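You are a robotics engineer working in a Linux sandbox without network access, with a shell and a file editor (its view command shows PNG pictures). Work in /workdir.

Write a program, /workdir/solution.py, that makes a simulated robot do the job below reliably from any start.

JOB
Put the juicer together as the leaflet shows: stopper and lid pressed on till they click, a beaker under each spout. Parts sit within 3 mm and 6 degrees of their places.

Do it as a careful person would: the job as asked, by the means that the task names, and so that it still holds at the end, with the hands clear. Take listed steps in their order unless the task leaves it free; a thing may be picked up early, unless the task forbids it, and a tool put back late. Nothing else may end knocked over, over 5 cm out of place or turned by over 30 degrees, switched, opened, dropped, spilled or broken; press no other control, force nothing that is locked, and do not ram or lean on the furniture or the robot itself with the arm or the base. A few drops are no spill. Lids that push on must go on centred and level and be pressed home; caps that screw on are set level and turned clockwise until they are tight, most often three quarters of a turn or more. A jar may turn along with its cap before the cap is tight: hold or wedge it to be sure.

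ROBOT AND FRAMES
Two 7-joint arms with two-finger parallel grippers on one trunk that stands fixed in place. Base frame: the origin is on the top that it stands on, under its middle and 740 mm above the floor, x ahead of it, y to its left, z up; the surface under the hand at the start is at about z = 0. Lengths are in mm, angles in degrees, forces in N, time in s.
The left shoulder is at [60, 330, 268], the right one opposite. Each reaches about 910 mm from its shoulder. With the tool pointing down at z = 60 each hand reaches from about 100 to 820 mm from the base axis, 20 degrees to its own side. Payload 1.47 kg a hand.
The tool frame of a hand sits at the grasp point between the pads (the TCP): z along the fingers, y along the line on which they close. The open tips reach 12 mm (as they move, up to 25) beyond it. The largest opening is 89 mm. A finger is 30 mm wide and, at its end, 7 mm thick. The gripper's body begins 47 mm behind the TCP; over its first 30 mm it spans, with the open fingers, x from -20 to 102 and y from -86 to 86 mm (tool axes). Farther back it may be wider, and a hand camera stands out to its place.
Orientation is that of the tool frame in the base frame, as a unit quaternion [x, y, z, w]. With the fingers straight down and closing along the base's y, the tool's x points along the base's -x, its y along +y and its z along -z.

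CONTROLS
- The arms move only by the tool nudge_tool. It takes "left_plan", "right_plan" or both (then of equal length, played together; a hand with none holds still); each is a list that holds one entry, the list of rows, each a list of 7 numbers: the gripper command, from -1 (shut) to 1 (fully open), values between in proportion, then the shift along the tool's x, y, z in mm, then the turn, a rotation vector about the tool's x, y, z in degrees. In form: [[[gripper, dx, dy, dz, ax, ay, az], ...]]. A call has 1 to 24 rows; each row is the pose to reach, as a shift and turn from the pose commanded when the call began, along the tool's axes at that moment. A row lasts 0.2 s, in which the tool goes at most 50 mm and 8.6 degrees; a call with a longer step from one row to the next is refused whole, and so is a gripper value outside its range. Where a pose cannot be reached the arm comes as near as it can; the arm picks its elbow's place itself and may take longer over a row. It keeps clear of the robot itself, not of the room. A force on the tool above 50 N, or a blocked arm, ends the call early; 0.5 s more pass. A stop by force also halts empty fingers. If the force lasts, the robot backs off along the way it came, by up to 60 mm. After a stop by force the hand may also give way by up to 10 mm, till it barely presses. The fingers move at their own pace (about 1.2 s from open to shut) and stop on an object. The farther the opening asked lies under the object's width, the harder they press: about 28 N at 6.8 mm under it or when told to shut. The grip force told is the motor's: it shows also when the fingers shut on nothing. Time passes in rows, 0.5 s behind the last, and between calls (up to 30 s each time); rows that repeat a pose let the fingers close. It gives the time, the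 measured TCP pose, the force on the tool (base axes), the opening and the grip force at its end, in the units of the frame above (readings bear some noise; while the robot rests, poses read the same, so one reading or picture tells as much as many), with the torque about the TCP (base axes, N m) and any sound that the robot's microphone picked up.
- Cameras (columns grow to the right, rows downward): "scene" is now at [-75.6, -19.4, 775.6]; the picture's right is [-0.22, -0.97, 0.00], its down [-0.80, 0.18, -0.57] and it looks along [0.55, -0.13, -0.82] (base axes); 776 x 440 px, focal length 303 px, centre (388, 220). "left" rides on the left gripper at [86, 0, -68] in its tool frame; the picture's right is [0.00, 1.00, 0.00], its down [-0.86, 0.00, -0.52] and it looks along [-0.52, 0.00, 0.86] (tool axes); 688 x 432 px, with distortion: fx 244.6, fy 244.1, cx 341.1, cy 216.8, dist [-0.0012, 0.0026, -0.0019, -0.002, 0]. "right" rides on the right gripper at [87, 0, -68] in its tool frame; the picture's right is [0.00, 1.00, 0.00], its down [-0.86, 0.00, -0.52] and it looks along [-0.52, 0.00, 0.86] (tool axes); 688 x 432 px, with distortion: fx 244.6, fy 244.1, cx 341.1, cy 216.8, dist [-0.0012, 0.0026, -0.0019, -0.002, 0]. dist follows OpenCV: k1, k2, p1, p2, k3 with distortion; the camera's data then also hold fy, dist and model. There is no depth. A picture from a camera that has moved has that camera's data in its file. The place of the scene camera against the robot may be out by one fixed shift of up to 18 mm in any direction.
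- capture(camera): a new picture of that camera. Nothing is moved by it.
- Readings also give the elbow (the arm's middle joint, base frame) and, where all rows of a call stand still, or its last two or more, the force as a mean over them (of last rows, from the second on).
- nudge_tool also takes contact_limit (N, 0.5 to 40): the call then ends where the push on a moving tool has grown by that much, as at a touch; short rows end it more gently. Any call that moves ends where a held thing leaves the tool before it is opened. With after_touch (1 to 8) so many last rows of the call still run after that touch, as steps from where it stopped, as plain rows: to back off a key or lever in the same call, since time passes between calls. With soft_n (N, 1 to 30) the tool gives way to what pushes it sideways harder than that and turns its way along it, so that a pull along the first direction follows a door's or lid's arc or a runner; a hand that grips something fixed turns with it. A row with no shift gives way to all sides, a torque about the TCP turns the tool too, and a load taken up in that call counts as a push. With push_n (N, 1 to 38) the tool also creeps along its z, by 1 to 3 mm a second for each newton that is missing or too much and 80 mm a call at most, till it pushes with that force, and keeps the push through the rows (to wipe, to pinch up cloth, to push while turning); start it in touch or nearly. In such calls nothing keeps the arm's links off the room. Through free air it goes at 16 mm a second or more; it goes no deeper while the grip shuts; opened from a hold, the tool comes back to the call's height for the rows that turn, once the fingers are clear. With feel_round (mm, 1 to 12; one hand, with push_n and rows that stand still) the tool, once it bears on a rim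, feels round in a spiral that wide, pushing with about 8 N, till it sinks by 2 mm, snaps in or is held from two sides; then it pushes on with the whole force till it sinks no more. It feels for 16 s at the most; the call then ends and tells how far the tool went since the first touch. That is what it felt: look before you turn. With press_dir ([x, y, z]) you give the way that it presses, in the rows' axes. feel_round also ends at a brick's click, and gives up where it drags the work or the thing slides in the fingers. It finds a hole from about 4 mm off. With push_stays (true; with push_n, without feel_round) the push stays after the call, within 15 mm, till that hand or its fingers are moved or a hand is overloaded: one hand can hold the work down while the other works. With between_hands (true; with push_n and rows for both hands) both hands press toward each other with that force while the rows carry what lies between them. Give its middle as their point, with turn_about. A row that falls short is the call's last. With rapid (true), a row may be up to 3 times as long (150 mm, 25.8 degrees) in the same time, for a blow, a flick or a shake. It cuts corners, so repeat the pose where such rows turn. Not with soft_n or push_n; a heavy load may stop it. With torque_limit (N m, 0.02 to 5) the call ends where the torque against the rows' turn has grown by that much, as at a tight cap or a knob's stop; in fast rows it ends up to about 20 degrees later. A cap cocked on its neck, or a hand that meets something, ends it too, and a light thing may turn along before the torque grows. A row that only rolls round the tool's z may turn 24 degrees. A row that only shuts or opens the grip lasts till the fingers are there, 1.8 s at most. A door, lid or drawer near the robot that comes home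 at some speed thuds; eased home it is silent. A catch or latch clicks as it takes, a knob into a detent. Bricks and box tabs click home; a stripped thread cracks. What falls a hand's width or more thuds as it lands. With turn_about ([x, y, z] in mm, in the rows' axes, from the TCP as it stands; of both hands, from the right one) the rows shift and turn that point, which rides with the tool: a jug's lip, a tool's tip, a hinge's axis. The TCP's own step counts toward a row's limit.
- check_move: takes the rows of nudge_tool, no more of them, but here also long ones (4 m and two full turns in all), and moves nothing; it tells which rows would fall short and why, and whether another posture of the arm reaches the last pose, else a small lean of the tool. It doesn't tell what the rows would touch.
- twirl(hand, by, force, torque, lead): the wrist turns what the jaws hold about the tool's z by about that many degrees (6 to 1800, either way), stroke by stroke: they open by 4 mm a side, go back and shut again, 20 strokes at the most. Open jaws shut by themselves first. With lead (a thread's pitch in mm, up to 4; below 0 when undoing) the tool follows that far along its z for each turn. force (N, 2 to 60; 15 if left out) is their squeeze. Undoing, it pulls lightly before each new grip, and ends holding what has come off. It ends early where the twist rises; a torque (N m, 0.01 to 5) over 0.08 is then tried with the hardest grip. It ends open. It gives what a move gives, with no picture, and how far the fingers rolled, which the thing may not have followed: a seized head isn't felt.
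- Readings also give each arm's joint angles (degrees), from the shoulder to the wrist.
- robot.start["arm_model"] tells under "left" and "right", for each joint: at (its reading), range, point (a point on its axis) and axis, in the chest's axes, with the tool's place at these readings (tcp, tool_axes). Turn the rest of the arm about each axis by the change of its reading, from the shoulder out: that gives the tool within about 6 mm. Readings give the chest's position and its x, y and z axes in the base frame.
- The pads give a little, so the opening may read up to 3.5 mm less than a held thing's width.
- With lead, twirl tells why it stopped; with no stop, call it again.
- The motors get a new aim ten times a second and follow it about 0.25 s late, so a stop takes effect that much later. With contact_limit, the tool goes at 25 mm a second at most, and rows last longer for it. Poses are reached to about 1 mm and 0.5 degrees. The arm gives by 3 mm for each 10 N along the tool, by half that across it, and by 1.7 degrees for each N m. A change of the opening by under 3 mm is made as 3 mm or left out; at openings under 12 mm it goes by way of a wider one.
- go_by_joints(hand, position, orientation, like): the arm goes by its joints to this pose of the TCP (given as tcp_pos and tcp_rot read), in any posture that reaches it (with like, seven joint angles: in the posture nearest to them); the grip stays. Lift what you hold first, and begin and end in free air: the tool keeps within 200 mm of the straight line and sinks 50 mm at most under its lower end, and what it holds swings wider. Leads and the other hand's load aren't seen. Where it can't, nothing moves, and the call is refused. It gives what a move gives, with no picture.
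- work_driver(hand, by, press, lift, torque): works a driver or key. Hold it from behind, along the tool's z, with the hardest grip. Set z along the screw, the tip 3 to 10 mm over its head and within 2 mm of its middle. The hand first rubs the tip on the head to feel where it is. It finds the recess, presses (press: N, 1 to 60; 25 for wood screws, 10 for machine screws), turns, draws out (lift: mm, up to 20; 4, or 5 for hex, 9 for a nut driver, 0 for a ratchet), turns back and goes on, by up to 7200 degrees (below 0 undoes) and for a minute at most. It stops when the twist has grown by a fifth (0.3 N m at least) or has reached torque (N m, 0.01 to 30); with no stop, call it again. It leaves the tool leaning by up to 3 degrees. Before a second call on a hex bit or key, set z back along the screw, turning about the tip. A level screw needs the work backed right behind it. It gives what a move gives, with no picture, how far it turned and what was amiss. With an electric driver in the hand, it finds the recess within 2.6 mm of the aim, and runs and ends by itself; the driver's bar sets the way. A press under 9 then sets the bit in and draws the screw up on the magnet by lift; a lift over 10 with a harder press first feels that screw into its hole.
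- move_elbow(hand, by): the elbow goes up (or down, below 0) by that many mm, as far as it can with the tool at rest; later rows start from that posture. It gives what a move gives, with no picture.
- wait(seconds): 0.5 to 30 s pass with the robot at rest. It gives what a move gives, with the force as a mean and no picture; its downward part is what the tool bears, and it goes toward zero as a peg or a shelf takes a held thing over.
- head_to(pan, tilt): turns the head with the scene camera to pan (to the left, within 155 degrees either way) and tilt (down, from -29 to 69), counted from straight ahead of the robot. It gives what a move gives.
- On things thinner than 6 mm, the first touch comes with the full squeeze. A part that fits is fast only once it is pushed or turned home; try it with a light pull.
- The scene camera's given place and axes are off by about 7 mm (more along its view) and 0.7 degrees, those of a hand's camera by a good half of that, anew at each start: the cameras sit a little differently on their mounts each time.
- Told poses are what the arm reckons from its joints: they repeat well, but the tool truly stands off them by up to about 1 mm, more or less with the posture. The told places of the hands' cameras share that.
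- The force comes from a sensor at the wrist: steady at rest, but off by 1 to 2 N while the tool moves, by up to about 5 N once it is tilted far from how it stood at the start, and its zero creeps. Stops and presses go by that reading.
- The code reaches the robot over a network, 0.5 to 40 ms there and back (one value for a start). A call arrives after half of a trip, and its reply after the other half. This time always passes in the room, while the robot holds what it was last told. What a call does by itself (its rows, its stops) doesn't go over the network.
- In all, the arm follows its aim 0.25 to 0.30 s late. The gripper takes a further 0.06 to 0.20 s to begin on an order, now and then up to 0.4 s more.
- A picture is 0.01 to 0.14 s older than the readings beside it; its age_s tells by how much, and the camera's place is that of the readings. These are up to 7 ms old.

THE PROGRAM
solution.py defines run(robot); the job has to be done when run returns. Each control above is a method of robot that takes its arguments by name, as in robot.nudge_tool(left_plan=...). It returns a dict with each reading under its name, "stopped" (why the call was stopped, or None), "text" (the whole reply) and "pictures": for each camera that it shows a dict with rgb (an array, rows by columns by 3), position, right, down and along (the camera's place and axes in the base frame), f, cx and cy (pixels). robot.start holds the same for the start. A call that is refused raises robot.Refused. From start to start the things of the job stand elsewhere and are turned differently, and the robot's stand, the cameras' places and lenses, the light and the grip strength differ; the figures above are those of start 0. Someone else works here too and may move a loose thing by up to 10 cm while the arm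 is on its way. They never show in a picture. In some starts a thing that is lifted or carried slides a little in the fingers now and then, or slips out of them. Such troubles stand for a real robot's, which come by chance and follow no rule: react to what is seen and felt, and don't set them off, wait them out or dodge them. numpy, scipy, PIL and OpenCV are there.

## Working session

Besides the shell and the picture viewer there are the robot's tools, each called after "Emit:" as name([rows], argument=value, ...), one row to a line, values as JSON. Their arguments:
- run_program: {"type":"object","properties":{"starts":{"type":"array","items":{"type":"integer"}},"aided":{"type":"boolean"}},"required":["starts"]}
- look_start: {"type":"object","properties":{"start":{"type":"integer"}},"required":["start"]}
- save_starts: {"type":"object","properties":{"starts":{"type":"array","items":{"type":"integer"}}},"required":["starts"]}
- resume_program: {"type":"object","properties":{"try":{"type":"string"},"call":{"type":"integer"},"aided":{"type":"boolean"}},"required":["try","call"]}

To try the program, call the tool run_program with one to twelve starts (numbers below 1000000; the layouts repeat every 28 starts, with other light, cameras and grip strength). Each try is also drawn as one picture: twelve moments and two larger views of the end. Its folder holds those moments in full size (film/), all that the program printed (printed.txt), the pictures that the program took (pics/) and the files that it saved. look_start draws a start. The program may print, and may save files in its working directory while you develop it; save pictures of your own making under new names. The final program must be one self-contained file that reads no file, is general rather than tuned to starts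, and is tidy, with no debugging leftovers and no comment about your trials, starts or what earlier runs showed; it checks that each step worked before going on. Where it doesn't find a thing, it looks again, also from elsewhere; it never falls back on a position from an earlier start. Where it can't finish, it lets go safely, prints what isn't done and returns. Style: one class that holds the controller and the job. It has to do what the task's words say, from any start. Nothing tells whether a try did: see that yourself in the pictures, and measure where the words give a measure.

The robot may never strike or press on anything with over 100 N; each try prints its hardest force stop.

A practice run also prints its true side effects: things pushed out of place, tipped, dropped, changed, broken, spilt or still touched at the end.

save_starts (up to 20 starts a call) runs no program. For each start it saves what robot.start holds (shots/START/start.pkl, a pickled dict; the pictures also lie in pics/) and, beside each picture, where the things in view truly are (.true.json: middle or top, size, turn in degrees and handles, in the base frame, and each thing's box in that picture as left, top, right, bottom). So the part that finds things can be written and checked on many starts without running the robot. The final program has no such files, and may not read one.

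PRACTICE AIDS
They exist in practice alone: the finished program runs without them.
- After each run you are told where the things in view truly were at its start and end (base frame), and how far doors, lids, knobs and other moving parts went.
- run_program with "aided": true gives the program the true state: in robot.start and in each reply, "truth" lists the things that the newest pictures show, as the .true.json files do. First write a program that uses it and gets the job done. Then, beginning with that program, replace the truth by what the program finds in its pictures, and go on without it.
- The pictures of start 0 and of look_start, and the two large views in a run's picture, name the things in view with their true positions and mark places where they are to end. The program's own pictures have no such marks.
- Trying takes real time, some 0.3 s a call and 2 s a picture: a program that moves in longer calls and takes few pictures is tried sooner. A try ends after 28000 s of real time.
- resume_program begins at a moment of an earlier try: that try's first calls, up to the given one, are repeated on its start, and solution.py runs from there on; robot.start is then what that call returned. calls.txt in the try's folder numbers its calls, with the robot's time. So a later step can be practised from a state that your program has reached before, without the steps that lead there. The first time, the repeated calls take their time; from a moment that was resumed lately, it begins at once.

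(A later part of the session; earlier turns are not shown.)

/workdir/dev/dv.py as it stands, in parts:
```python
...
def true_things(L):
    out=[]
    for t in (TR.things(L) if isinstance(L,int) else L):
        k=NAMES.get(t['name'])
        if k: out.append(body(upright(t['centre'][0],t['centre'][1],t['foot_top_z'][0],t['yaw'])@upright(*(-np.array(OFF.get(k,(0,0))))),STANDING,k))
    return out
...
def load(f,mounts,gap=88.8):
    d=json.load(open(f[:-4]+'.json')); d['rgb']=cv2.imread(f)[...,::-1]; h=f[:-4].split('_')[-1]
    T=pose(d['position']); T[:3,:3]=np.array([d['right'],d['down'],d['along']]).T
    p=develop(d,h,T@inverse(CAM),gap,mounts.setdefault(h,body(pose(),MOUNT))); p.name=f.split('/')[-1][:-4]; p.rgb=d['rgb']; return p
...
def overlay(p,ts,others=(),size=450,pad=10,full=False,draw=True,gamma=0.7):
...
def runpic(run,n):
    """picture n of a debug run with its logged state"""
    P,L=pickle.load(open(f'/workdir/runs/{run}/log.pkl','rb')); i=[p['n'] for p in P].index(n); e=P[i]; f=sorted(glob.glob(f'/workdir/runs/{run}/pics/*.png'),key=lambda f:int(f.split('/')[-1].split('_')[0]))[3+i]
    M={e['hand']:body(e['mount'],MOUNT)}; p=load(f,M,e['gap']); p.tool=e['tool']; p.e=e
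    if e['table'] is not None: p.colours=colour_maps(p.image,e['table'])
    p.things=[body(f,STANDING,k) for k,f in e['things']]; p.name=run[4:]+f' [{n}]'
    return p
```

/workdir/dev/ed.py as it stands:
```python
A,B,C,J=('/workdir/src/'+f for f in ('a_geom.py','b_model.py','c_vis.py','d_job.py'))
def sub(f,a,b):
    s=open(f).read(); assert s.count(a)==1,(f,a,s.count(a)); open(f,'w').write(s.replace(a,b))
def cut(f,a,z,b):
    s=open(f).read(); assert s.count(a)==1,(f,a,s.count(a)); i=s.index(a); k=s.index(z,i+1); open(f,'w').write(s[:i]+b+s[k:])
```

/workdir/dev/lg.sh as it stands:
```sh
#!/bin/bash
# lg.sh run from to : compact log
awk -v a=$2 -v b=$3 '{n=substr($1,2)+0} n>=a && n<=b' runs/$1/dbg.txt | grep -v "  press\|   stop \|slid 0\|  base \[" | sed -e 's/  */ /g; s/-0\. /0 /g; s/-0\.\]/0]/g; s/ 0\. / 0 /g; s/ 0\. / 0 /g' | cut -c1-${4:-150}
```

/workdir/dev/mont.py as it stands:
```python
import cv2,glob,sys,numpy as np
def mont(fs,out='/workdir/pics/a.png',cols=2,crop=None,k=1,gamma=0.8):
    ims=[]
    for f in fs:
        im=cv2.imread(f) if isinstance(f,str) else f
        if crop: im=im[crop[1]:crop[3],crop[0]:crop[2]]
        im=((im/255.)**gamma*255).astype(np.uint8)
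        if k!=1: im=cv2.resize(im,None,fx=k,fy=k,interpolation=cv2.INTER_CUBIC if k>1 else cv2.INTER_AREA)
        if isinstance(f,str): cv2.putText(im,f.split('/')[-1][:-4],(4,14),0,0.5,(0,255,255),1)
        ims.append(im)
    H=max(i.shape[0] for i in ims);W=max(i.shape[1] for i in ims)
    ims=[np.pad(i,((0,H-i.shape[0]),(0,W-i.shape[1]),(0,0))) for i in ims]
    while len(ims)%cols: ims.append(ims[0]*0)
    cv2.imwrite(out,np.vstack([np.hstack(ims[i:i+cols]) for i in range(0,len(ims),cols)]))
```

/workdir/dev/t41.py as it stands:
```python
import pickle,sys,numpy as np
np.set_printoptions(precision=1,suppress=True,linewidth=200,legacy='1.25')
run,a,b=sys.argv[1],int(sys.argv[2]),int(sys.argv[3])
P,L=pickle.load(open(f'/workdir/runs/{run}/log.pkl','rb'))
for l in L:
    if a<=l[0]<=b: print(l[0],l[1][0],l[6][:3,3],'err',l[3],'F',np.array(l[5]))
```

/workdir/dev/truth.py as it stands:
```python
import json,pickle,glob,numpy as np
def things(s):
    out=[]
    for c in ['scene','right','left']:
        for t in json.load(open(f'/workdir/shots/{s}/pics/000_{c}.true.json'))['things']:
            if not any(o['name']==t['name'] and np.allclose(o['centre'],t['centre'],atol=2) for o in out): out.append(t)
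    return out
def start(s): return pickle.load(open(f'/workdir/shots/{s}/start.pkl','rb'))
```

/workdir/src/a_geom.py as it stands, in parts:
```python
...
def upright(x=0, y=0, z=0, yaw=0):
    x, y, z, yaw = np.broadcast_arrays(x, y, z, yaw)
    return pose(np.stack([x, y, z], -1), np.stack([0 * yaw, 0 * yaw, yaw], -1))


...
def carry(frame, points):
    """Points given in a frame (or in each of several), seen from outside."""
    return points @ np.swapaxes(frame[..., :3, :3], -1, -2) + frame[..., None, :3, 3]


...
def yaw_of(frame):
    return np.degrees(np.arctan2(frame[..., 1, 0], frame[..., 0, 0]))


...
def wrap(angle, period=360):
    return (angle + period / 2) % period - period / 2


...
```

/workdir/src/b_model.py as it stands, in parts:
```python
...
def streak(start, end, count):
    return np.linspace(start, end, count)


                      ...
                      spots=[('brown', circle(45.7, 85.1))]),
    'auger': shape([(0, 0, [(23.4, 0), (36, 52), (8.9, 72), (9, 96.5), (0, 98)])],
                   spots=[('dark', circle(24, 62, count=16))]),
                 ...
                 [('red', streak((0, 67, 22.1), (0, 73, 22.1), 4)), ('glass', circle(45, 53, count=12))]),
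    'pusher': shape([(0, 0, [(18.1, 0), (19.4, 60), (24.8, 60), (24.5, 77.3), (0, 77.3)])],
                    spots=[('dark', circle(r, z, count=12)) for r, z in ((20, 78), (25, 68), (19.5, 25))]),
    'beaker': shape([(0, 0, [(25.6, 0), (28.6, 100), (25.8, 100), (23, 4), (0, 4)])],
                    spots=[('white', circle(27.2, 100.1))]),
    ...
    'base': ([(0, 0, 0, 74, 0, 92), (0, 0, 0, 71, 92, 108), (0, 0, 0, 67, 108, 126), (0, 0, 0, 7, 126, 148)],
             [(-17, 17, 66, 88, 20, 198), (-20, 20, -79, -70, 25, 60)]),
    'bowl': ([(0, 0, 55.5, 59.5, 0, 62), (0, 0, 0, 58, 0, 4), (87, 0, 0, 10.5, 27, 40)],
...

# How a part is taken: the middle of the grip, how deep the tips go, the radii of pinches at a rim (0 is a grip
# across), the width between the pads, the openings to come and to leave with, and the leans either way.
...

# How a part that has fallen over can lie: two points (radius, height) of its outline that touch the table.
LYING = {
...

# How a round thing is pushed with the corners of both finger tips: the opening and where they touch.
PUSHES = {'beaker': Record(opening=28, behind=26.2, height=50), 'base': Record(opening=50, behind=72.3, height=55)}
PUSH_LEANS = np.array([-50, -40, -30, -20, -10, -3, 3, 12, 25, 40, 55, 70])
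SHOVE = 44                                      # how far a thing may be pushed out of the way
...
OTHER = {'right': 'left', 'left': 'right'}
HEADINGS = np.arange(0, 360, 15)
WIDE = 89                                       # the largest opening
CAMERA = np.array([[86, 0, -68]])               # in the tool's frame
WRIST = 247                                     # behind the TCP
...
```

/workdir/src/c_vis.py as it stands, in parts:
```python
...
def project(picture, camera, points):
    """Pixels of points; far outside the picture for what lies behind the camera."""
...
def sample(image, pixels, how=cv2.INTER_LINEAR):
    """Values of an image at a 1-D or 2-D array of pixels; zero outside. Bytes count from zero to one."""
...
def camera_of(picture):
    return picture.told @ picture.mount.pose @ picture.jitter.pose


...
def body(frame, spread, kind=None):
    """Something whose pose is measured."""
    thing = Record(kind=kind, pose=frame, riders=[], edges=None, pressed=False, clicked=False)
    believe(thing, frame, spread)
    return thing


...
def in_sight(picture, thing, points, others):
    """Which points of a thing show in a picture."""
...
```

```bash
cd /workdir; dev/lg.sh 020_start158 124 260 130 | grep -v "track base\|steady" | head -50; python3 dev/t41.py 020_start158 140 152
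```

```text
[124] track cage l [124] fit 0.77 w 1746 [ 0.7 -0.3 0.3 0.1 0 0.8]
[124] sits cage 1 [ 0.6 -0.4 0.3] tilt 0.1 turn 0.8
[124] == done cage clock 197.0 real 385 cpu 44
[124] plan strainer taking [2. 0.] setting [6.7 6.7]
[124] -> left 6.7 lean 0 True
[128] track strainer l [128] fit 0.90 w 1064 [ 0.5 0 0 0 0 0 ]
[131] track strainer l [131] fit 0.89 w 1075 [ 0 0 0 0 0 0.]
[136] held strainer gap 6.1 first 0.86 [ 1.6 -1. 0 0 0.2 0 ]
[140] carry strainer 6.6 turn 270 [ 0 0 34.] [ 0 0 34.]
[144] track bowl l [144] fit 0.77 w 894 [-0.5 0.7 0 0 0 -0.4]
[148] set strainer short [0.2 0.1 0.3] [0.0, -0.2, -1.2]
[153] track strainer l [153] fit 0.89 w 1044 [ 0.7 -1.3 -0.3 0.1 -0.2 0 ]
[153] sits strainer 1 [-0.8 -0.7 -0.3] tilt 0.3 turn -89.9
[153] == done strainer clock 234.7 real 450 cpu 47
[153] plan auger taking [3.4 0.8] setting [0. 0.]
[153] -> left 1.0 lean -15 True
[156] track auger l [156] fit 0.79 w 444 [ 0.9 -0.6 0 0 0 0 ]
[159] track auger l [159] fit 0.69 w 533 [-0.6 0.7 0 0 0 0 ]
[164] held auger gap 17.6 first 0.91 [-0.2 -0.6 -0.2 -0.4 0.2 0 ]
[168] carry auger 0.0 turn 0 [0 0 37.] [0 0 37.]
[177] set auger short [-0.1 0.3 0.5] [0.2, -0.6, -2.1]
[182] track auger l [182] fit 0.63 w 286 [-0.4 -0.2 0.3 0.3 0.2 0 ]
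[182] sits auger 1 [-0.6 0.4 0.3] tilt 0.4 turn 0.1
[182] == done auger clock 274.7 real 519 cpu 50
[182] plan lid taking [2.6 2.6] setting [0. 0.]
[182] -> right 3.2 lean -15 True
[183] LANDED left [-0.3 0.6 0.3 -0.2 -0.2 -0.1] [ 9.1 1.6 -21.2 89.8 -1.6 95.6 -57.6] [-12.5 1.7 1.1 89.6 -2.3 95.7 -56.9]
[187] track lid r [187] fit 0.70 w 1006 [ 0.2 0 0 0 0 0.1]
[190] track lid r [190] fit 0.61 w 1087 [ 0.5 -0.2 0 0 0 0.6]
[195] held lid gap 48.6 first 0.78 [-0.1 0.3 0.7 0.3 -0.5 -0.9]
[199] carry lid 0.0 turn 0 [0 0 48.] [0 0 48.]
[203] track bowl r [203] fit 0.80 w 233 [ 0.2 0 0 0 0 0.1]
[208] set lid short [0.1 0 0.5] [0.7, 0.1, -1.4]
[213] track lid r [213] fit 0.67 w 1043 [ 0.5 -0.7 0.6 -0.2 -0.2 1.6]
[213] sits lid 1 [ 0.6 -0.6 0.6] tilt 0.3 turn 1.6
[219] press_on -0.3
[224] STOPPED nudge_tool stopped in row 1 (right hand): the held thing left the tool; the commanded pose is now the measured one [
[225] heard snap
[227] == done lid clock 336.4 real 616 cpu 54
[227] plan pusher taking [0.2 2.2] setting [0.8 0.8]
[227] -> right 1.2 lean -15 True
[231] track pusher r [231] fit 0.63 w 369 [-0.6 0.2 0 0 0 0 ]
[234] track pusher r [234] fit 0.64 w 408 [0 0 0 0 0 0.]
[239] held pusher gap 49.6 first 0.74 [-0.1 0.1 0.1 -0.4 -0.1 0 ]
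[243] carry pusher 0.7 turn 45 [ 0 0 44.] [ 0 0 44.]
[247] held pusher gap 49.6 SLID 0.95 [-0.8 0.3 1. 1.1 -3.4 0 ]
[247] track lid r [247] fit 0.67 w 922 [ 0.2 -0.1 0 0 0 -0.1]
[249] track lid r [249] fit 0.69 w 873 [ 0.1 0 0 0 0 0 ]
[253] set pusher short [-0.1 0.5 0 ] [0.0, -0.2, -0.4]
[258] track pusher r [258] fit 0.84 w 278 [0 1. -1.2 -0.6 0.3 0 ]
141 l [ 192.5 -146.3  294.3] err [-0.3 -0.2  0.3  0.   0.  -0.1] F [-0.3 -0.2 -0.8]
142 l [358.   50.3 363. ] err [ 0.  -0.1 -0.3 -0.1  0.1 -0.3] F [ 0.   0.2 -0.8]
143 l [357.7  50.3 313.5] err [-0.3 -0.1  0.2 -0.1  0.1  0.2] F [ 0.1  0.2 -1.1]
145 l [355.9  51.4 313.2] err [ 0.2 -0.2  0.4 -0.2 -0.1 -0.1] F [ 0.2 -0.1 -0.9]
146 l [355.8  51.1 254.7] err [ 0.1 -0.5 -0.1 -0.2 -0.1  0. ] F [-0.2 -0.2 -0.4]
147 l [355.9  51.5 226.8] err [ 0.2 -0.1 -0.  -0.2 -0.1  0. ] F [ 0.2 -0.3 -0.5]
148 l [355.9  51.7 221.1] err [ 0.2  0.1  0.3 -0.2 -0.1  0. ] F [ 0.  -0.2 -1.2]
150 l [355.8  51.5 226.6] err [ 0.1 -0.1 -0.2 -0.2 -0.1  0. ] F [-0.1 -0.1 -0.1]
151 l [356.2  51.9 255.2] err [ 0.5  0.3  0.4 -0.2 -0.1  0. ] F [ 0.  -0.1 -0.2]
152 l [355.7  51.7 313.7] err [-0.   0.1  0.9 -0.2 -0.1  0. ] F [0.  0.4 0.1]
```

```bash
cd /workdir/dev; cat > t43.py <<'E'
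from dv import *
ims=[]
for n in (124,144,153,173,182,213):
    P,L=pickle.load(open('/workdir/runs/020_start158/log.pkl','rb')); n=[p['n'] for p in P if p['n']<=n][-1]
    p=runpic('020_start158',n); t=[t for t in p.things if t.kind=='cage']
    if n==124: t=[body(f,STANDING,k) for k,f,*_ in p.e['fits'] if k=='cage']
    ims.append(overlay(p,t,size=420,pad=30))
mont(ims,cols=3)
E
python3 t43.py; ls ../runs/020_start158; grep -il "wiper" ../runs/020_start158/* 
```

```text
calls.txt
dbg.txt
film
film.png
log.pkl
map1.pkl
pics
printed.txt
solution.py
../runs/020_start158/solution.pygrep: ../runs/020_start158/film: Is a directory
grep: ../runs/020_start158/pics: Is a directory
```

View /workdir/pics/a.png

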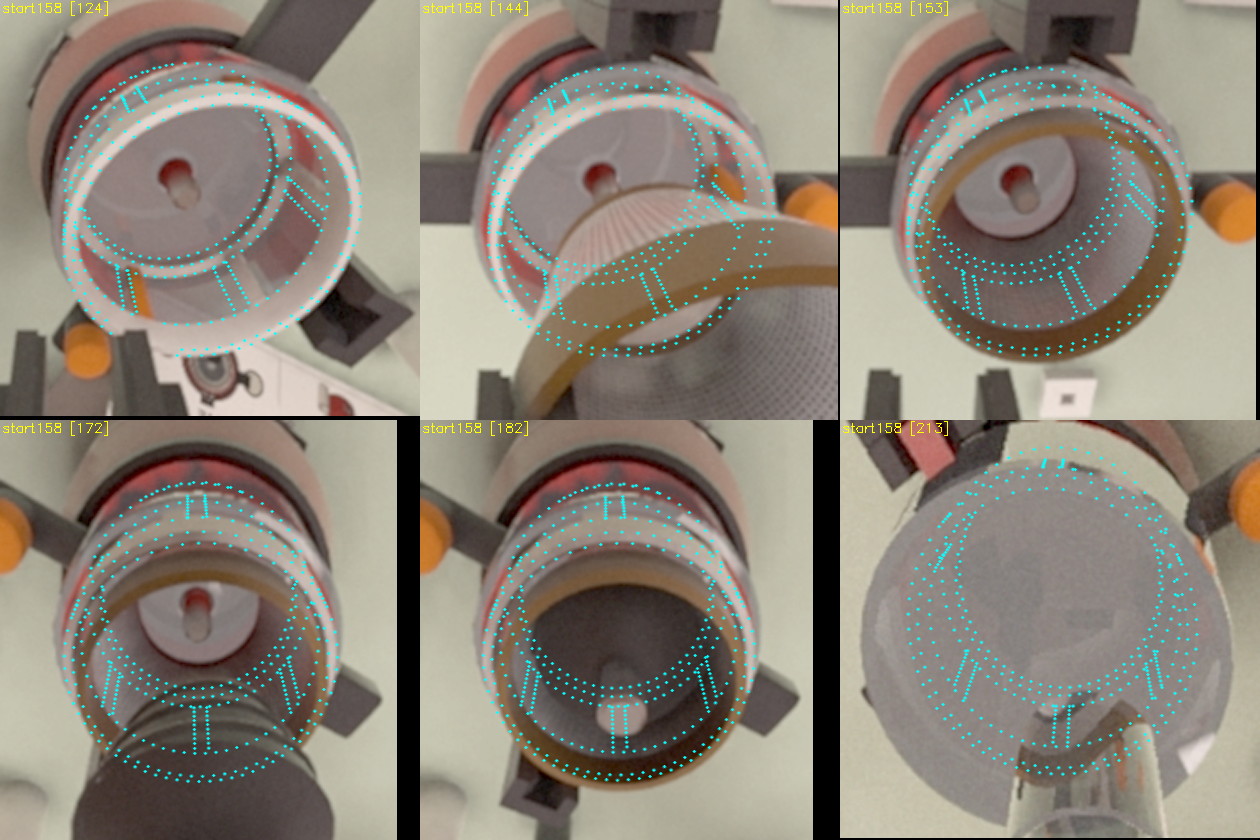

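```bash
cd /workdir/dev; cat > t43.py <<'E'
from dv import *
ims=[]
for run in sorted(glob.glob('/workdir/runs/020_*')):
    run=run.split('/')[-1]; P,L=pickle.load(open(f'/workdir/runs/{run}/log.pkl','rb'))
    true=[t for t in true_things(int(run.split('start')[1])%28) if t.kind=='cage'][0]
    ns=[p['n'] for p in P if any(f[0]=='cage' and f[2] in('track','first') for f in p.get('fits',[]))][:3]
    out=[]
    for n in ns:
        p=runpic(run,n); f=[f for k,f,*_ in p.e['fits'] if k=='cage'][0]
        err=wrap(yaw_of(f)-yaw_of(true.pose),180); f=f@upright(yaw=-err); t=body(f,STANDING,'cage')
        yaws=np.arange(-16,16.1,0.5); o=[]
        for r in (48,50,52):
            pts=np.vstack([streak((x,0,14),(x,0,50),12) for x in (-r,r)]); pts=pts[in_sight(p,t,pts,[])]
            v=sample(p.colours['orange'],project(p,camera_of(p),carry(f@upright(yaw=yaws),pts))).mean(1)
            o.append(f'{np.median(yaws[v>0.9*v.max()]):.0f}({v.max():.1f})')
        out.append(f'err {err:.1f} '+' '.join(o))
        if n==ns[1] and len(ims)<6: ims.append(overlay(p,[t],size=420,pad=10))
    print(run,*out,sep=' | ')
mont(ims,cols=3)
E
python3 t43.py
```

```text
020_start140 | err -0.4 -2(0.9) -0(1.0) 1(0.9) | err -0.6 -2(0.9) -1(1.0) 0(1.0) | err -0.7 -2(1.0) -0(1.0) 0(1.0)
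020_start142 | err -0.3 1(0.8) 0(0.9) -1(0.9) | err -0.6 4(0.8) -4(0.9) -1(0.9) | err -0.7 0(0.9) -0(1.0) -2(0.9)
020_start145 | err 0.0 -2(0.9) -0(0.9) 0(0.9) | err 0.6 -6(0.8) -4(0.8) -3(0.9) | err 1.2 -6(0.9) -4(1.0) -1(1.0)
020_start147 | err 0.2 -3(0.5) -0(0.9) -1(0.8) | err 0.8 -1(0.7) -0(1.0) -1(0.9) | err 1.4 -2(0.9) 2(1.0) 4(1.0)
020_start148 | err 0.0 2(0.8) 0(1.0) -4(1.0) | err 0.1 nan(0.0) -3(1.0) -4(1.0) | err -0.7 nan(0.0) -4(1.0) -4(1.0)
020_start149 | err -0.2 -3(0.5) -3(0.7) 2(1.0) | err -0.6 -1(0.2) -4(0.9) 0(1.0) | err -0.7 2(0.1) -6(1.0) 0(0.8)
020_start152 | err -0.6 -1(0.9) -0(1.0) 1(0.9) | err -0.8 -2(1.0) -0(1.0) 0(1.0) | err -1.3 -4(0.9) -4(1.0) -3(0.9)
020_start158 | err -9.1 -2(0.9) -0(1.0) 2(0.9) | err -9.2 -6(0.0) 2(1.0) 4(1.0) | err -8.4 -0(0.6) 3(1.0) 4(1.0)
020_start163 | err -0.3 -1(1.0) -0(1.0) 0(1.0) | err 0.3 -1(1.0) -0(1.0) 0(1.0) | err 0.2 -1(1.0) -1(1.0) -0(1.0)
020_start166 | err 0.9 -2(0.7) -1(1.0) 2(1.0) | err 0.9 -5(0.8) -1(1.0) 3(0.9) | err 1.4 -2(0.9) 2(1.0) 3(1.0)
numpy/_core/fromnumeric.py:3860: RuntimeWarning: Mean of empty slice.
  return _methods._mean(a, axis=axis, dtype=dtype,
numpy/_core/_methods.py:144: RuntimeWarning: invalid value encountered in scalar divide
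  ret = ret.dtype.type(ret / rcount)
```

View /workdir/pics/a.png

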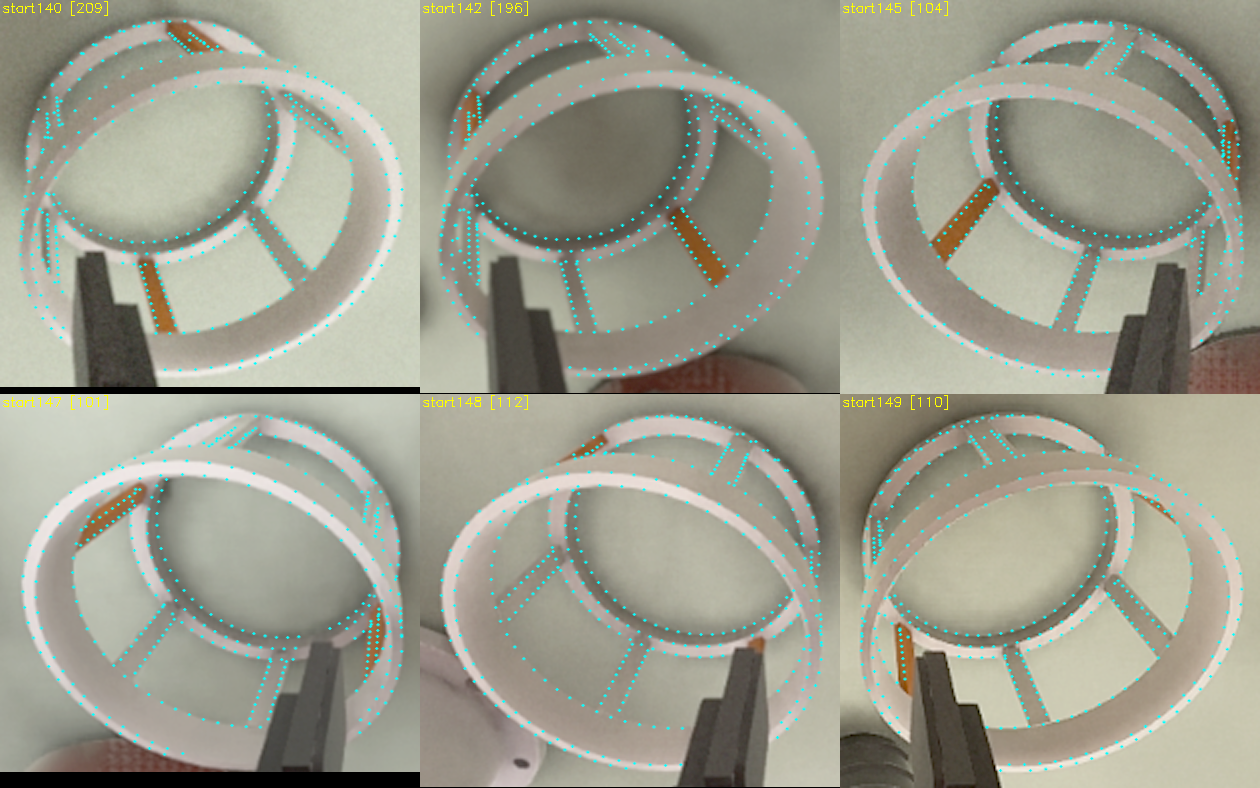

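```bash
cd /workdir; dev/lg.sh 020_start140 29 82 140 | grep -v "next\|leaflet" | head -30; python3 dev/t41.py 020_start140 36 42;  python3 dev/t41.py 020_start140 57 62; python3 dev/t41.py 020_start140 76 82; cd dev; python3 - <<'E'
from dv import *
P,L=pickle.load(open('/workdir/runs/020_start140/log.pkl','rb')); ims=[]
for n in [p['n'] for p in P if 30<p['n']<80 and any(f[0]=='holder' for f in p.get('fits',[]))]:
    p=runpic('020_start140',n); ims.append(overlay(p,[body(f,STANDING,k) for k,f,*_ in p.e['fits'] if k=='holder'],size=400,pad=60))
mont(ims,cols=3)
E
```

```text
[30] recognise holder 0.82@[ 483.3 -290.2 8. ]t0
[30] survey wall [745, 995] {'right': array([ 2.7, 4. , 0.4, 0.2, 0.1, 0 ]), 'left': array([-0.8, 1. , 4.6, -0.2, 0.3, -0.2])}
[34] track base l [34] fit 0.30 w 713 [ 1.8 0.4 0 0 0 0 ]
[34] juicer hunted False [-19.7 18.9 0 0 0 3.5]
[35] track holder l [35] fit 0.99 w 198 [-1.8 -1.7 0 0 0 0.1]
[41] TROUBLE the hand met something while pushing the holder
[51] recognise holder 0.82@[ 474.2 -290.2 8. ]t0 0.82@[ 474.1 -290.2 8. ]t0 0.27@[ 238.1 -389. 8. ]t0
[55] track base r [55] fit 0.70 w 869 [ 0.5 1. 0 0 0 -0.3]
[56] track holder r [56] fit 0.83 w 260 [ 0.9 0.2 0 0 0 0 ]
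[62] TROUBLE the hand met something while pushing the holder
[70] recognise holder 0.83@[ 461.1 -290.3 8. ]t0 0.83@[ 461.1 -290.3 8. ]t0 0.35@[ 239. -388.4 8. ]t0
[74] track base r [74] fit 0.65 w 903 [ 0.7 1.7 0 0 0 -0.1]
[75] track holder r [75] fit 0.82 w 186 [-0.5 0 0 0 0 0.1]
[81] shift 133 [(119, array([-20.9, -13.7])), (120, array([-36.8, -24.1])), (15, array([ -7.2, -23.9])), (118, array([-12.7, -42.1])), (8, a
36 l [ 522.5 -290.6  114.8] err [-0.2 -0.4  0.3 -0.  -0.3  0. ] F [-0.3 -0.1 -0.2]
37 l [ 522.8 -290.2   34.6] err [ 0.1  0.   0.1 -0.  -0.3  0. ] F [-0.2 -0.3 -0.3]
39 l [ 522.6 -289.8   34.8] err [-0.1  0.4  0.3 -0.  -0.1  0.2] F [-0.2 -0.1 -0.3]
40 l [ 522.8 -290.6  114.7] err [ 0.1 -0.4  0.2  0.   0.2 -0.1] F [-0.4 -0.2 -0.4]
41 l [ 523.  -290.6  114.6] err [ 0.3 -0.4  0.1  0.1  0.2 -0. ] F [-0.3 -0.3 -0.4]
42 l [ 471.2 -195.   375. ] err [ 0.3  0.4  0.4  0.1 -0.2 -0.2] F [-0.3  0.  -0.5]
57 r [ 538.  -290.   114.6] err [ 0.2  0.   0.1  0.3 -0.1  0.1] F [0.5 0.7 1.3]
58 r [ 537.7 -290.2   34.9] err [-0.1 -0.2  0.4  0.3  0.   0.1] F [0.6 0.4 1.2]
60 r [ 537.3 -290.5   33.3] err [-0.5 -0.5 -1.2 -0.3  0.1  0.1] F [0.8 1.  0.9]
61 r [ 537.7 -290.4  114.4] err [-0.1 -0.4 -0.1 -0.3 -0.1  0.2] F [0.7 1.  0.9]
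62 r [ 537.5 -290.3  113.9] err [-0.3 -0.3 -0.6 -0.3  0.   0.1] F [0.9 1.  0.7]
76 r [ 512.4 -291.2  110.4] err [-0.2 -0.7  0.1  0.3 -0.   0.3] F [-0.5 -0.3 -0.1]
77 r [ 513.  -291.    30.7] err [ 0.4 -0.5  0.4  0.3 -0.   0.3] F [0. 0. 0.]
78 r [ 472.8 -290.6   30.7] err [ 0.2 -0.3  0.4  0.3 -0.   0.3] F [0.1 0.1 0.3]
79 r [ 512.1 -290.8   29.9] err [-0.5 -0.3 -0.4  0.3  0.1  0.3] F [-0.3 -0.5  0.3]
80 r [ 512.4 -290.7  110.4] err [-0.2 -0.2  0.1  0.3 -0.   0.3] F [-0.1 -0.2  0.3]
81 r [ 512.4 -290.8  110.2] err [-0.2 -0.3 -0.1  0.3 -0.   0.3] F [ 0.  -0.3  0.1]
82 r [ 512.2 -291.5  290.7] err [-0.2 -0.7  0.5  0.  -0.1 -0. ] F [ 0.   0.2 -0.2]
```

View /workdir/pics/a.png

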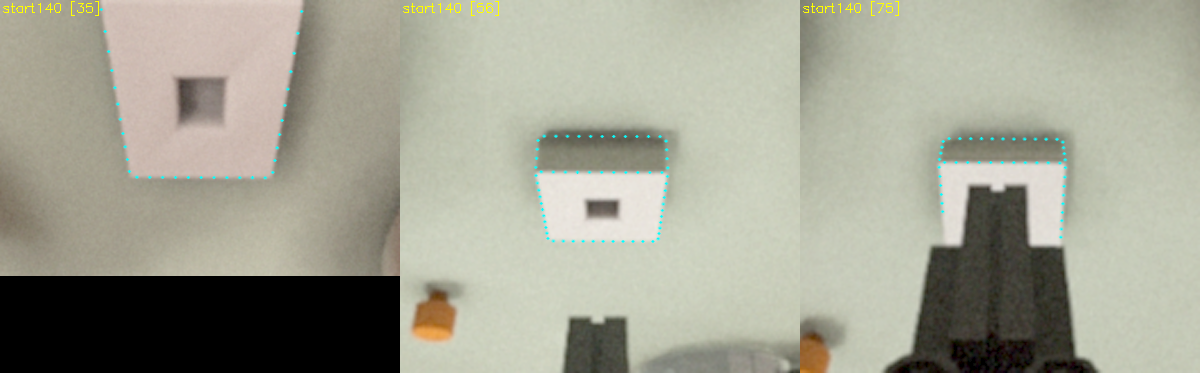

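```bash
cd /workdir; dev/lg.sh 020_start152 62 130 170 | grep -v "next\|leaflet\|built" | head -40; echo; dev/lg.sh 020_start152 272 300 170
```

```text
[64] track stopper r [64] fit 0.89 w 140 [-0.2 0.1 0 0 0 0 ]
[67] track stopper r [67] fit 0.08 w 205 [-5.7 -1.8 0 0 0 0 ]
[69] recognise stopper 0.15@[ 320.1 -467. 13. ]t0 0.51@[ 381. -532.1 13. ]t0
[77] recognise stopper 0.03@[ 334. -451.2 13. ]t0 0.57@[ 389. -534.6 13. ]t0 0.22@[ 150. -676.1 13. ]t0 0.61@[ 392.2 -539.3 10.9]t90 0.92@[ 574.8 -254. 10.9]t90
[77] plan stopper taking [210.8 211.6] setting [3. 3.]
[77] -> right 215.0 lean -45 True
[77] TROUBLE no hand can bring the stopper to its place
[85] recognise stopper 0.02@[ 572.2 -254.7 13. ]t0 0.08@[446.6 -34.2 10.9]t90 0.60@[ 392.2 -540.5 10.9]t90 0.41@[ 330.7 -406.8 10.9]t90
[85] plan stopper taking [ 17.2 307. ] setting [3. 3.]
[85] -> right 28.9 lean 75 True
[89] track stopper r [89] fit 0.77 w 150 [0 0.1 0.3 2.1 0 0 ]
[92] track stopper r [92] fit 0.79 w 186 [ 0 -0.2 -0.6 0.4 0 0 ]
[97] held stopper gap 21.1 first 0.45 [ 0.4 0 -0.4 0 0 0 ]
[101] held stopper gap 21.1 steady 0.93 [-0.1 0 -0.1 0 0 0 ]
[101] carry stopper 5.4 turn 180 [ 0 0 31.] [ 0 0 31.]
[105] held stopper gap 20.8 steady 0.78 [ 0.2 -0.2 0 0 0 0 ]
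[105] track base+ r [105] fit 0.65 w 1894 [ 1. 1.1 0 0 0 0.1]
[105] track bowl r [105] fit 0.70 w 1122 [ 0.2 0.1 0 0 0 0 ]
[110] set stopper short [ 0.9 -0.3 0.5] [0.2, -0.2, 2.3]
[114] heard snap
[119] == done stopper clock 202.0 real 384 cpu 48
[119] plan cage taking [0. 2.] setting [7.2 7.2]
[119] -> right 7.2 lean 0 True
[124] track cage r [124] fit 0.79 w 2055 [-0.5 0 0 0 0 -0.5]
[127] track cage r [127] fit 0.73 w 2233 [ 0.1 0.5 0 0 0 -0.1]

[272] track pusher l [272] fit 0.68 w 459 [-0.6 -0.2 0 0 0 0 ]
[277] held pusher gap 49.5 first 0.75 [-0.7 0 -0.2 0 0.5 0 ]
[279] STOPPED nudge_tool stopped in row 7 (left hand): the held thing left the tool; the commanded pose is now the measured one [209.8 383.4 111.6]
[279] TROUBLE the pusher did not come away
[280] held pusher gap 31.4 steady -0.38 [ 0 0 0 0 0 0]
[280] held pusher gap 31.4 SLID 0.26 [ -8.6 0.8 -16.3 1.3 7. 2.2]
[280] held pusher gap 31.4 SLID 0.35 [ 0.2 0.7 6.1 -0.8 -68.1 -3.1]
[280] carry pusher 266.9 turn 285 [ 0 0 44.] [ 0 0 44.]
[280] carry pusher 258.0 turn 285 [ 0 0 44.] [ 0 0 44.]
[281] held pusher gap 31.4 steady 0.18 [ 0 0 0 0 0 0]
[281] held pusher gap 31.4 SLID 0.64 [-2.6 -0.7 1.3 -4.2 5.5 -0.6]
[281] carry pusher 17.5 turn 285 [ 0 0 44.] [ 0 0 44.]
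[296] recognise pusher 0.01@[157.2 436.6 39. ]t0 0.06@[310. 290.6 39. ]t0 0.04@[275.1 378.1 39. ]t0 0.12@[236. 410.2 39. ]t0 0.07@[243.6 380.5 39. ]t0 0.59@[253. 382.9 22
[296] plan pusher taking [218.3 216.4] setting [0.8 0.8]
[296] -> left 217.4 lean -15 True
[296] TROUBLE no hand can bring the pusher to its place
```

```bash
cd /workdir; python3 - <<'E'
import glob,re,numpy as np,collections
F=collections.defaultdict(list)
for r in glob.glob('runs/019_*')+glob.glob('runs/020_*'):
    for l in open(r+'/dbg.txt'):
        m=re.search(r'track (\S+) . \[\d+\] fit (\S+) w (\d+)',l)
        if m: F[m.group(1)].append((float(m.group(2)),int(m.group(3))))
for k,v in F.items():
    v=np.array(v); v=v[v[:,1]>=30]; s=np.sort(v[:,0]); print(k,len(v),'low',s[:12],'p25',np.percentile(s,25).round(2),'med',np.median(s))
v=np.array(F['base+']+F['base']); print([tuple(map(float,x)) for x in v[(v[:,1]<200)]])
E
cat > solution.py <<'E'
def run(robot):
    r=robot.capture(camera='left'); print({k:v for k,v in r.items() if k!='pictures'})
E
```

```text
bowl 141 low [0.01 0.03 0.54 0.55 0.56 0.56 0.57 0.58 0.59 0.59 0.61 0.61] p25 0.66 med 0.72
base 54 low [0.02 0.3  0.61 0.62 0.63 0.64 0.65 0.66 0.7  0.7  0.7  0.7 ] p25 0.72 med 0.78
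stopper 48 low [0.08 0.36 0.36 0.47 0.7  0.71 0.72 0.73 0.73 0.74 0.75 0.76] p25 0.77 med 0.8
base+ 471 low [0.32 0.45 0.45 0.48 0.48 0.49 0.49 0.5  0.51 0.51 0.51 0.52] p25 0.63 med 0.69
cage 64 low [-0.02  0.6   0.61  0.62  0.62  0.65  0.67  0.69  0.69  0.7   0.7   0.7 ] p25 0.74 med 0.78
strainer 86 low [0.35 0.36 0.37 0.38 0.38 0.38 0.38 0.39 0.39 0.39 0.39 0.4 ] p25 0.51 med 0.77
auger 60 low [0.04 0.55 0.57 0.57 0.58 0.61 0.62 0.63 0.64 0.65 0.66 0.67] p25 0.69 med 0.74
lid 79 low [-0.    0.58  0.59  0.61  0.61  0.62  0.62  0.63  0.63  0.63  0.63  0.63] p25 0.65 med 0.67
pusher 57 low [0.09 0.29 0.31 0.53 0.6  0.61 0.61 0.62 0.63 0.63 0.63 0.63] p25 0.64 med 0.69
beaker 302 low [-0.03 -0.01  0.35  0.4   0.42  0.43  0.46  0.48  0.49  0.49  0.49  0.49] p25 0.63 med 0.7
holder 3 low [0.82 0.83 0.99] p25 0.82 med 0.83
[(0.54, 109.0), (0.74, 196.0), (0.73, 140.0), (0.85, 166.0), (0.86, 119.0), (0.99, 108.0), (0.88, 121.0), (0.7, 120.0), (0.64, 129.0), (0.48, 142.0), (0.45, 149.0), (0.72, 157.0), (0.67, 168.0)]
```

Emit:
resume_program(try="020_start142", call=36)

```text
start 142: the program ran to its end; ended at 94 s after 1 calls; force stops 0; side effects: none; picture: runs/022_start142/film.png
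truly, at the start (base frame, mm): juicer base middle [189.0, -142.0, 99.0], turned -16.0 degrees; juicer bowl middle [226.0, -458.0, 31.0], turned 174.0 degrees; wiper cage middle [299.0, 34.0, 36.0], turned -85.0 degrees; strainer middle [432.0, 22.0, 43.0], turned 87.0 degrees; auger middle [168.0, 71.0, 49.0], turned 100.0 degrees; pusher middle [379.0, 134.0, 39.0], turned 87.0 degrees; beaker middle [600.0, -219.0, 50.0], turned -103.0 degrees; beaker middle [336.0, -706.0, 50.0], turned 156.0 degrees; spout stopper middle [351.0, -287.0, 13.0], turned -53.0 degrees; juicer lid middle [614.0, -460.0, 58.0], turned 26.0 degrees; leaflet middle [644.0, 125.0, 133.0], turned -90.0 degrees; empty kale pouch middle [428.0, 270.0, 60.0], turned 0.0 degrees; stopper holder middle [483.0, -390.0, 8.0], turned -90.0 degrees; empty carrot pouch middle [293.0, 270.0, 60.0], turned 0.0 degrees; empty carrot pouch middle [428.0, 355.0, 60.0], turned 0.0 degrees; empty kale pouch middle [293.0, 355.0, 60.0], turned 0.0 degrees
truly, at the end (base frame, mm): juicer base middle [189.0, -142.0, 99.0], turned -16.0 degrees; juicer bowl middle [226.0, -458.0, 31.0], turned 174.0 degrees; wiper cage middle [299.0, 34.0, 36.0], turned -85.0 degrees; strainer middle [432.0, 22.0, 43.0], turned 87.0 degrees; auger middle [168.0, 71.0, 49.0], turned 100.0 degrees; pusher middle [379.0, 134.0, 39.0], turned 87.0 degrees; beaker middle [600.0, -219.0, 50.0], turned -103.0 degrees; beaker middle [336.0, -706.0, 50.0], turned 156.0 degrees; spout stopper middle [351.0, -287.0, 13.0], turned -53.0 degrees; juicer lid middle [614.0, -460.0, 58.0], turned 26.0 degrees; small croquette middle [223.0, -892.0, 17.0], turned -90.0 degrees; small croquette middle [143.0, -892.0, 17.0], turned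 -90.0 degrees
{'stopped': None, 'text': 'taken', 'taken': ''}
```

```bash
cd /workdir; rm -rf dev/old/src_ctx8; cp -r src dev/old/src_ctx8; PYTHONPATH=dev python3 - <<'E'
from ed import *
# ---- model
sub(B,"[(23.4, 0), (36, 52), (8.9, 72), (9, 96.5), (0, 98)]","[(0, 0), (23.4, 0), (36, 52), (8.9, 72), (9, 96.5), (0, 98)]")
sub(B,"[(18.1, 0), (19.4, 60), (24.8, 60), (24.5, 77.3), (0, 77.3)]","[(0, 0), (18.1, 0), (19.4, 60), (24.8, 60), (24.5, 77.3), (0, 77.3)]")
sub(B,"[(25.6, 0), (28.6, 100), (25.8, 100), (23, 4), (0, 4)]","[(0, 0), (25.6, 0), (28.6, 100), (25.8, 100), (23, 4), (0, 4)]")
sub(B,"(-20, 20, -79, -70, 25, 60)]),","(-25, 25, -86, -66, 20, 66)]),")
cut(B,"# How a part is taken: the middle","# How a part that has fallen over can lie","""
def hold(height, depth, width, leans, radius=0, y=0):
    \"\"\"A way to hold a part: across it, or by a pinch at some radius. The hand may lean either way from its axis.\"\"\"
    come, leave = np.minimum(np.add(width, (16, 10) if radius else (19, 12)), WIDE)
    return Record(at=(0, y, height), depth=depth, width=width, come=come, leave=leave,
                  leans=sorted({side * lean for lean in leans for side in (-1, 1)}), radii=sorted({-radius, radius}))


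WIDE = 89                                       # the largest opening

# How a part is taken.
GRIPS = {
    'bowl': hold(52, 20, 6.5, (0, 15), radius=56.7), 'stopper': hold(19, 13, 21.5, (0, 15, 30)),
    'cage': hold(63, 16, 6, (0, 10), radius=50.7), 'strainer': hold(77, 16, 6, (0, 8), radius=44.4),
    'auger': hold(88, 19, 18, (0, 15, 30, 45, 65, 85)), 'lid': hold(100, 30, 48, (0, 15, 30, 45, 65), y=-28),
    'pusher': hold(69, 26, 49, (0, 15, 30, 45, 65)), 'beaker': hold(87, 26, 56, (0, 15, 30, 45, 60, 75)),
}

# And how when it has fallen over.
FALLEN_GRIPS = {
    'stopper': [hold(11, -6, 21.5, (45,)), hold(22, 8, 21.5, (75, 90, 105)), hold(14.5, -6, 21.5, (135,))],
    'cage': [hold(63, 16, 7.5, (0, 15, 30, 45), radius=50.7), hold(6, 14, 8, (150, 165, 180), radius=49.5)],
    'strainer': [hold(77, 16, 7.5, (0, 15, 30, 45), radius=44.4), hold(6, 20, 71, range(60, 166, 15))],
    'auger': [hold(88, 19, 18, range(30, 106, 15)), hold(45, 20, 73, range(45, 136, 15))],
    'pusher': [hold(69, 22, 49, range(30, 106, 15)), hold(30, 20, 38, range(60, 151, 15))],
    'beaker': [hold(80, 26, 56, range(30, 91, 15)), hold(40, 26, 54, range(45, 151, 15))],
}

""")
cut(B,"# How a round thing is pushed with the corners","PUSH_LEANS =","""# How a thing is pushed: the opening, the force at which the hand gives up, and how far the hand gives way.
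# A round thing is pushed with the corners of both finger tips, so far behind its axis and so high.
PUSHES = {'beaker': Record(opening=28, force=6, lag=0, behind=26.2, height=50),
          'base': Record(opening=28, force=36, lag=10, behind=75.4, height=55),
          'holder': Record(opening=0, force=15, lag=0)}
""")
sub(B,"""HEADINGS = np.arange(0, 360, 15)
WIDE = 89                                       # the largest opening
""","""HEADINGS = np.arange(0, 360, 15)
""")
E
grep -n "come\b\|leave\b" dev/old/src_ctx8/b_model.py | cut -c1-160
```

```text
86:# across), the width between the pads, the openings to come and to leave with, and the leans either way.
88:    'bowl': Record(at=(0, 0, 52), depth=20, radii=(-56.7, 56.7), width=5.5, come=24, leave=17, leans=(0, 15)),
89:    'stopper': Record(at=(0, 0, 19), depth=13, radii=(0,), width=21.5, come=40, leave=31, leans=(0, 15, 30, 45)),
90:    'cage': Record(at=(0, 0, 63), depth=16, radii=(-50.7, 50.7), width=6, come=22, leave=16, leans=(0, 10)),
91:    'strainer': Record(at=(0, 0, 77), depth=16, radii=(-44.4, 44.4), width=6, come=22, leave=16, leans=(0, 8)),
92:    'auger': Record(at=(0, 0, 88), depth=19, radii=(0,), width=18, come=38, leave=30, leans=(0, 15, 30, 45, 65, 85)),
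93:    'lid': Record(at=(0, -28, 100), depth=30, radii=(0,), width=47, come=68, leave=60, leans=(0, 15, 30, 45, 65)),
94:    'pusher': Record(at=(0, 0, 69), depth=26, radii=(0,), width=49, come=68, leave=62, leans=(0, 15, 30, 45, 65)),
95:    'beaker': Record(at=(0, 0, 87), depth=26, radii=(0,), width=56, come=74, leave=68, leans=(0, 15, 30, 45, 60, 75)),
```

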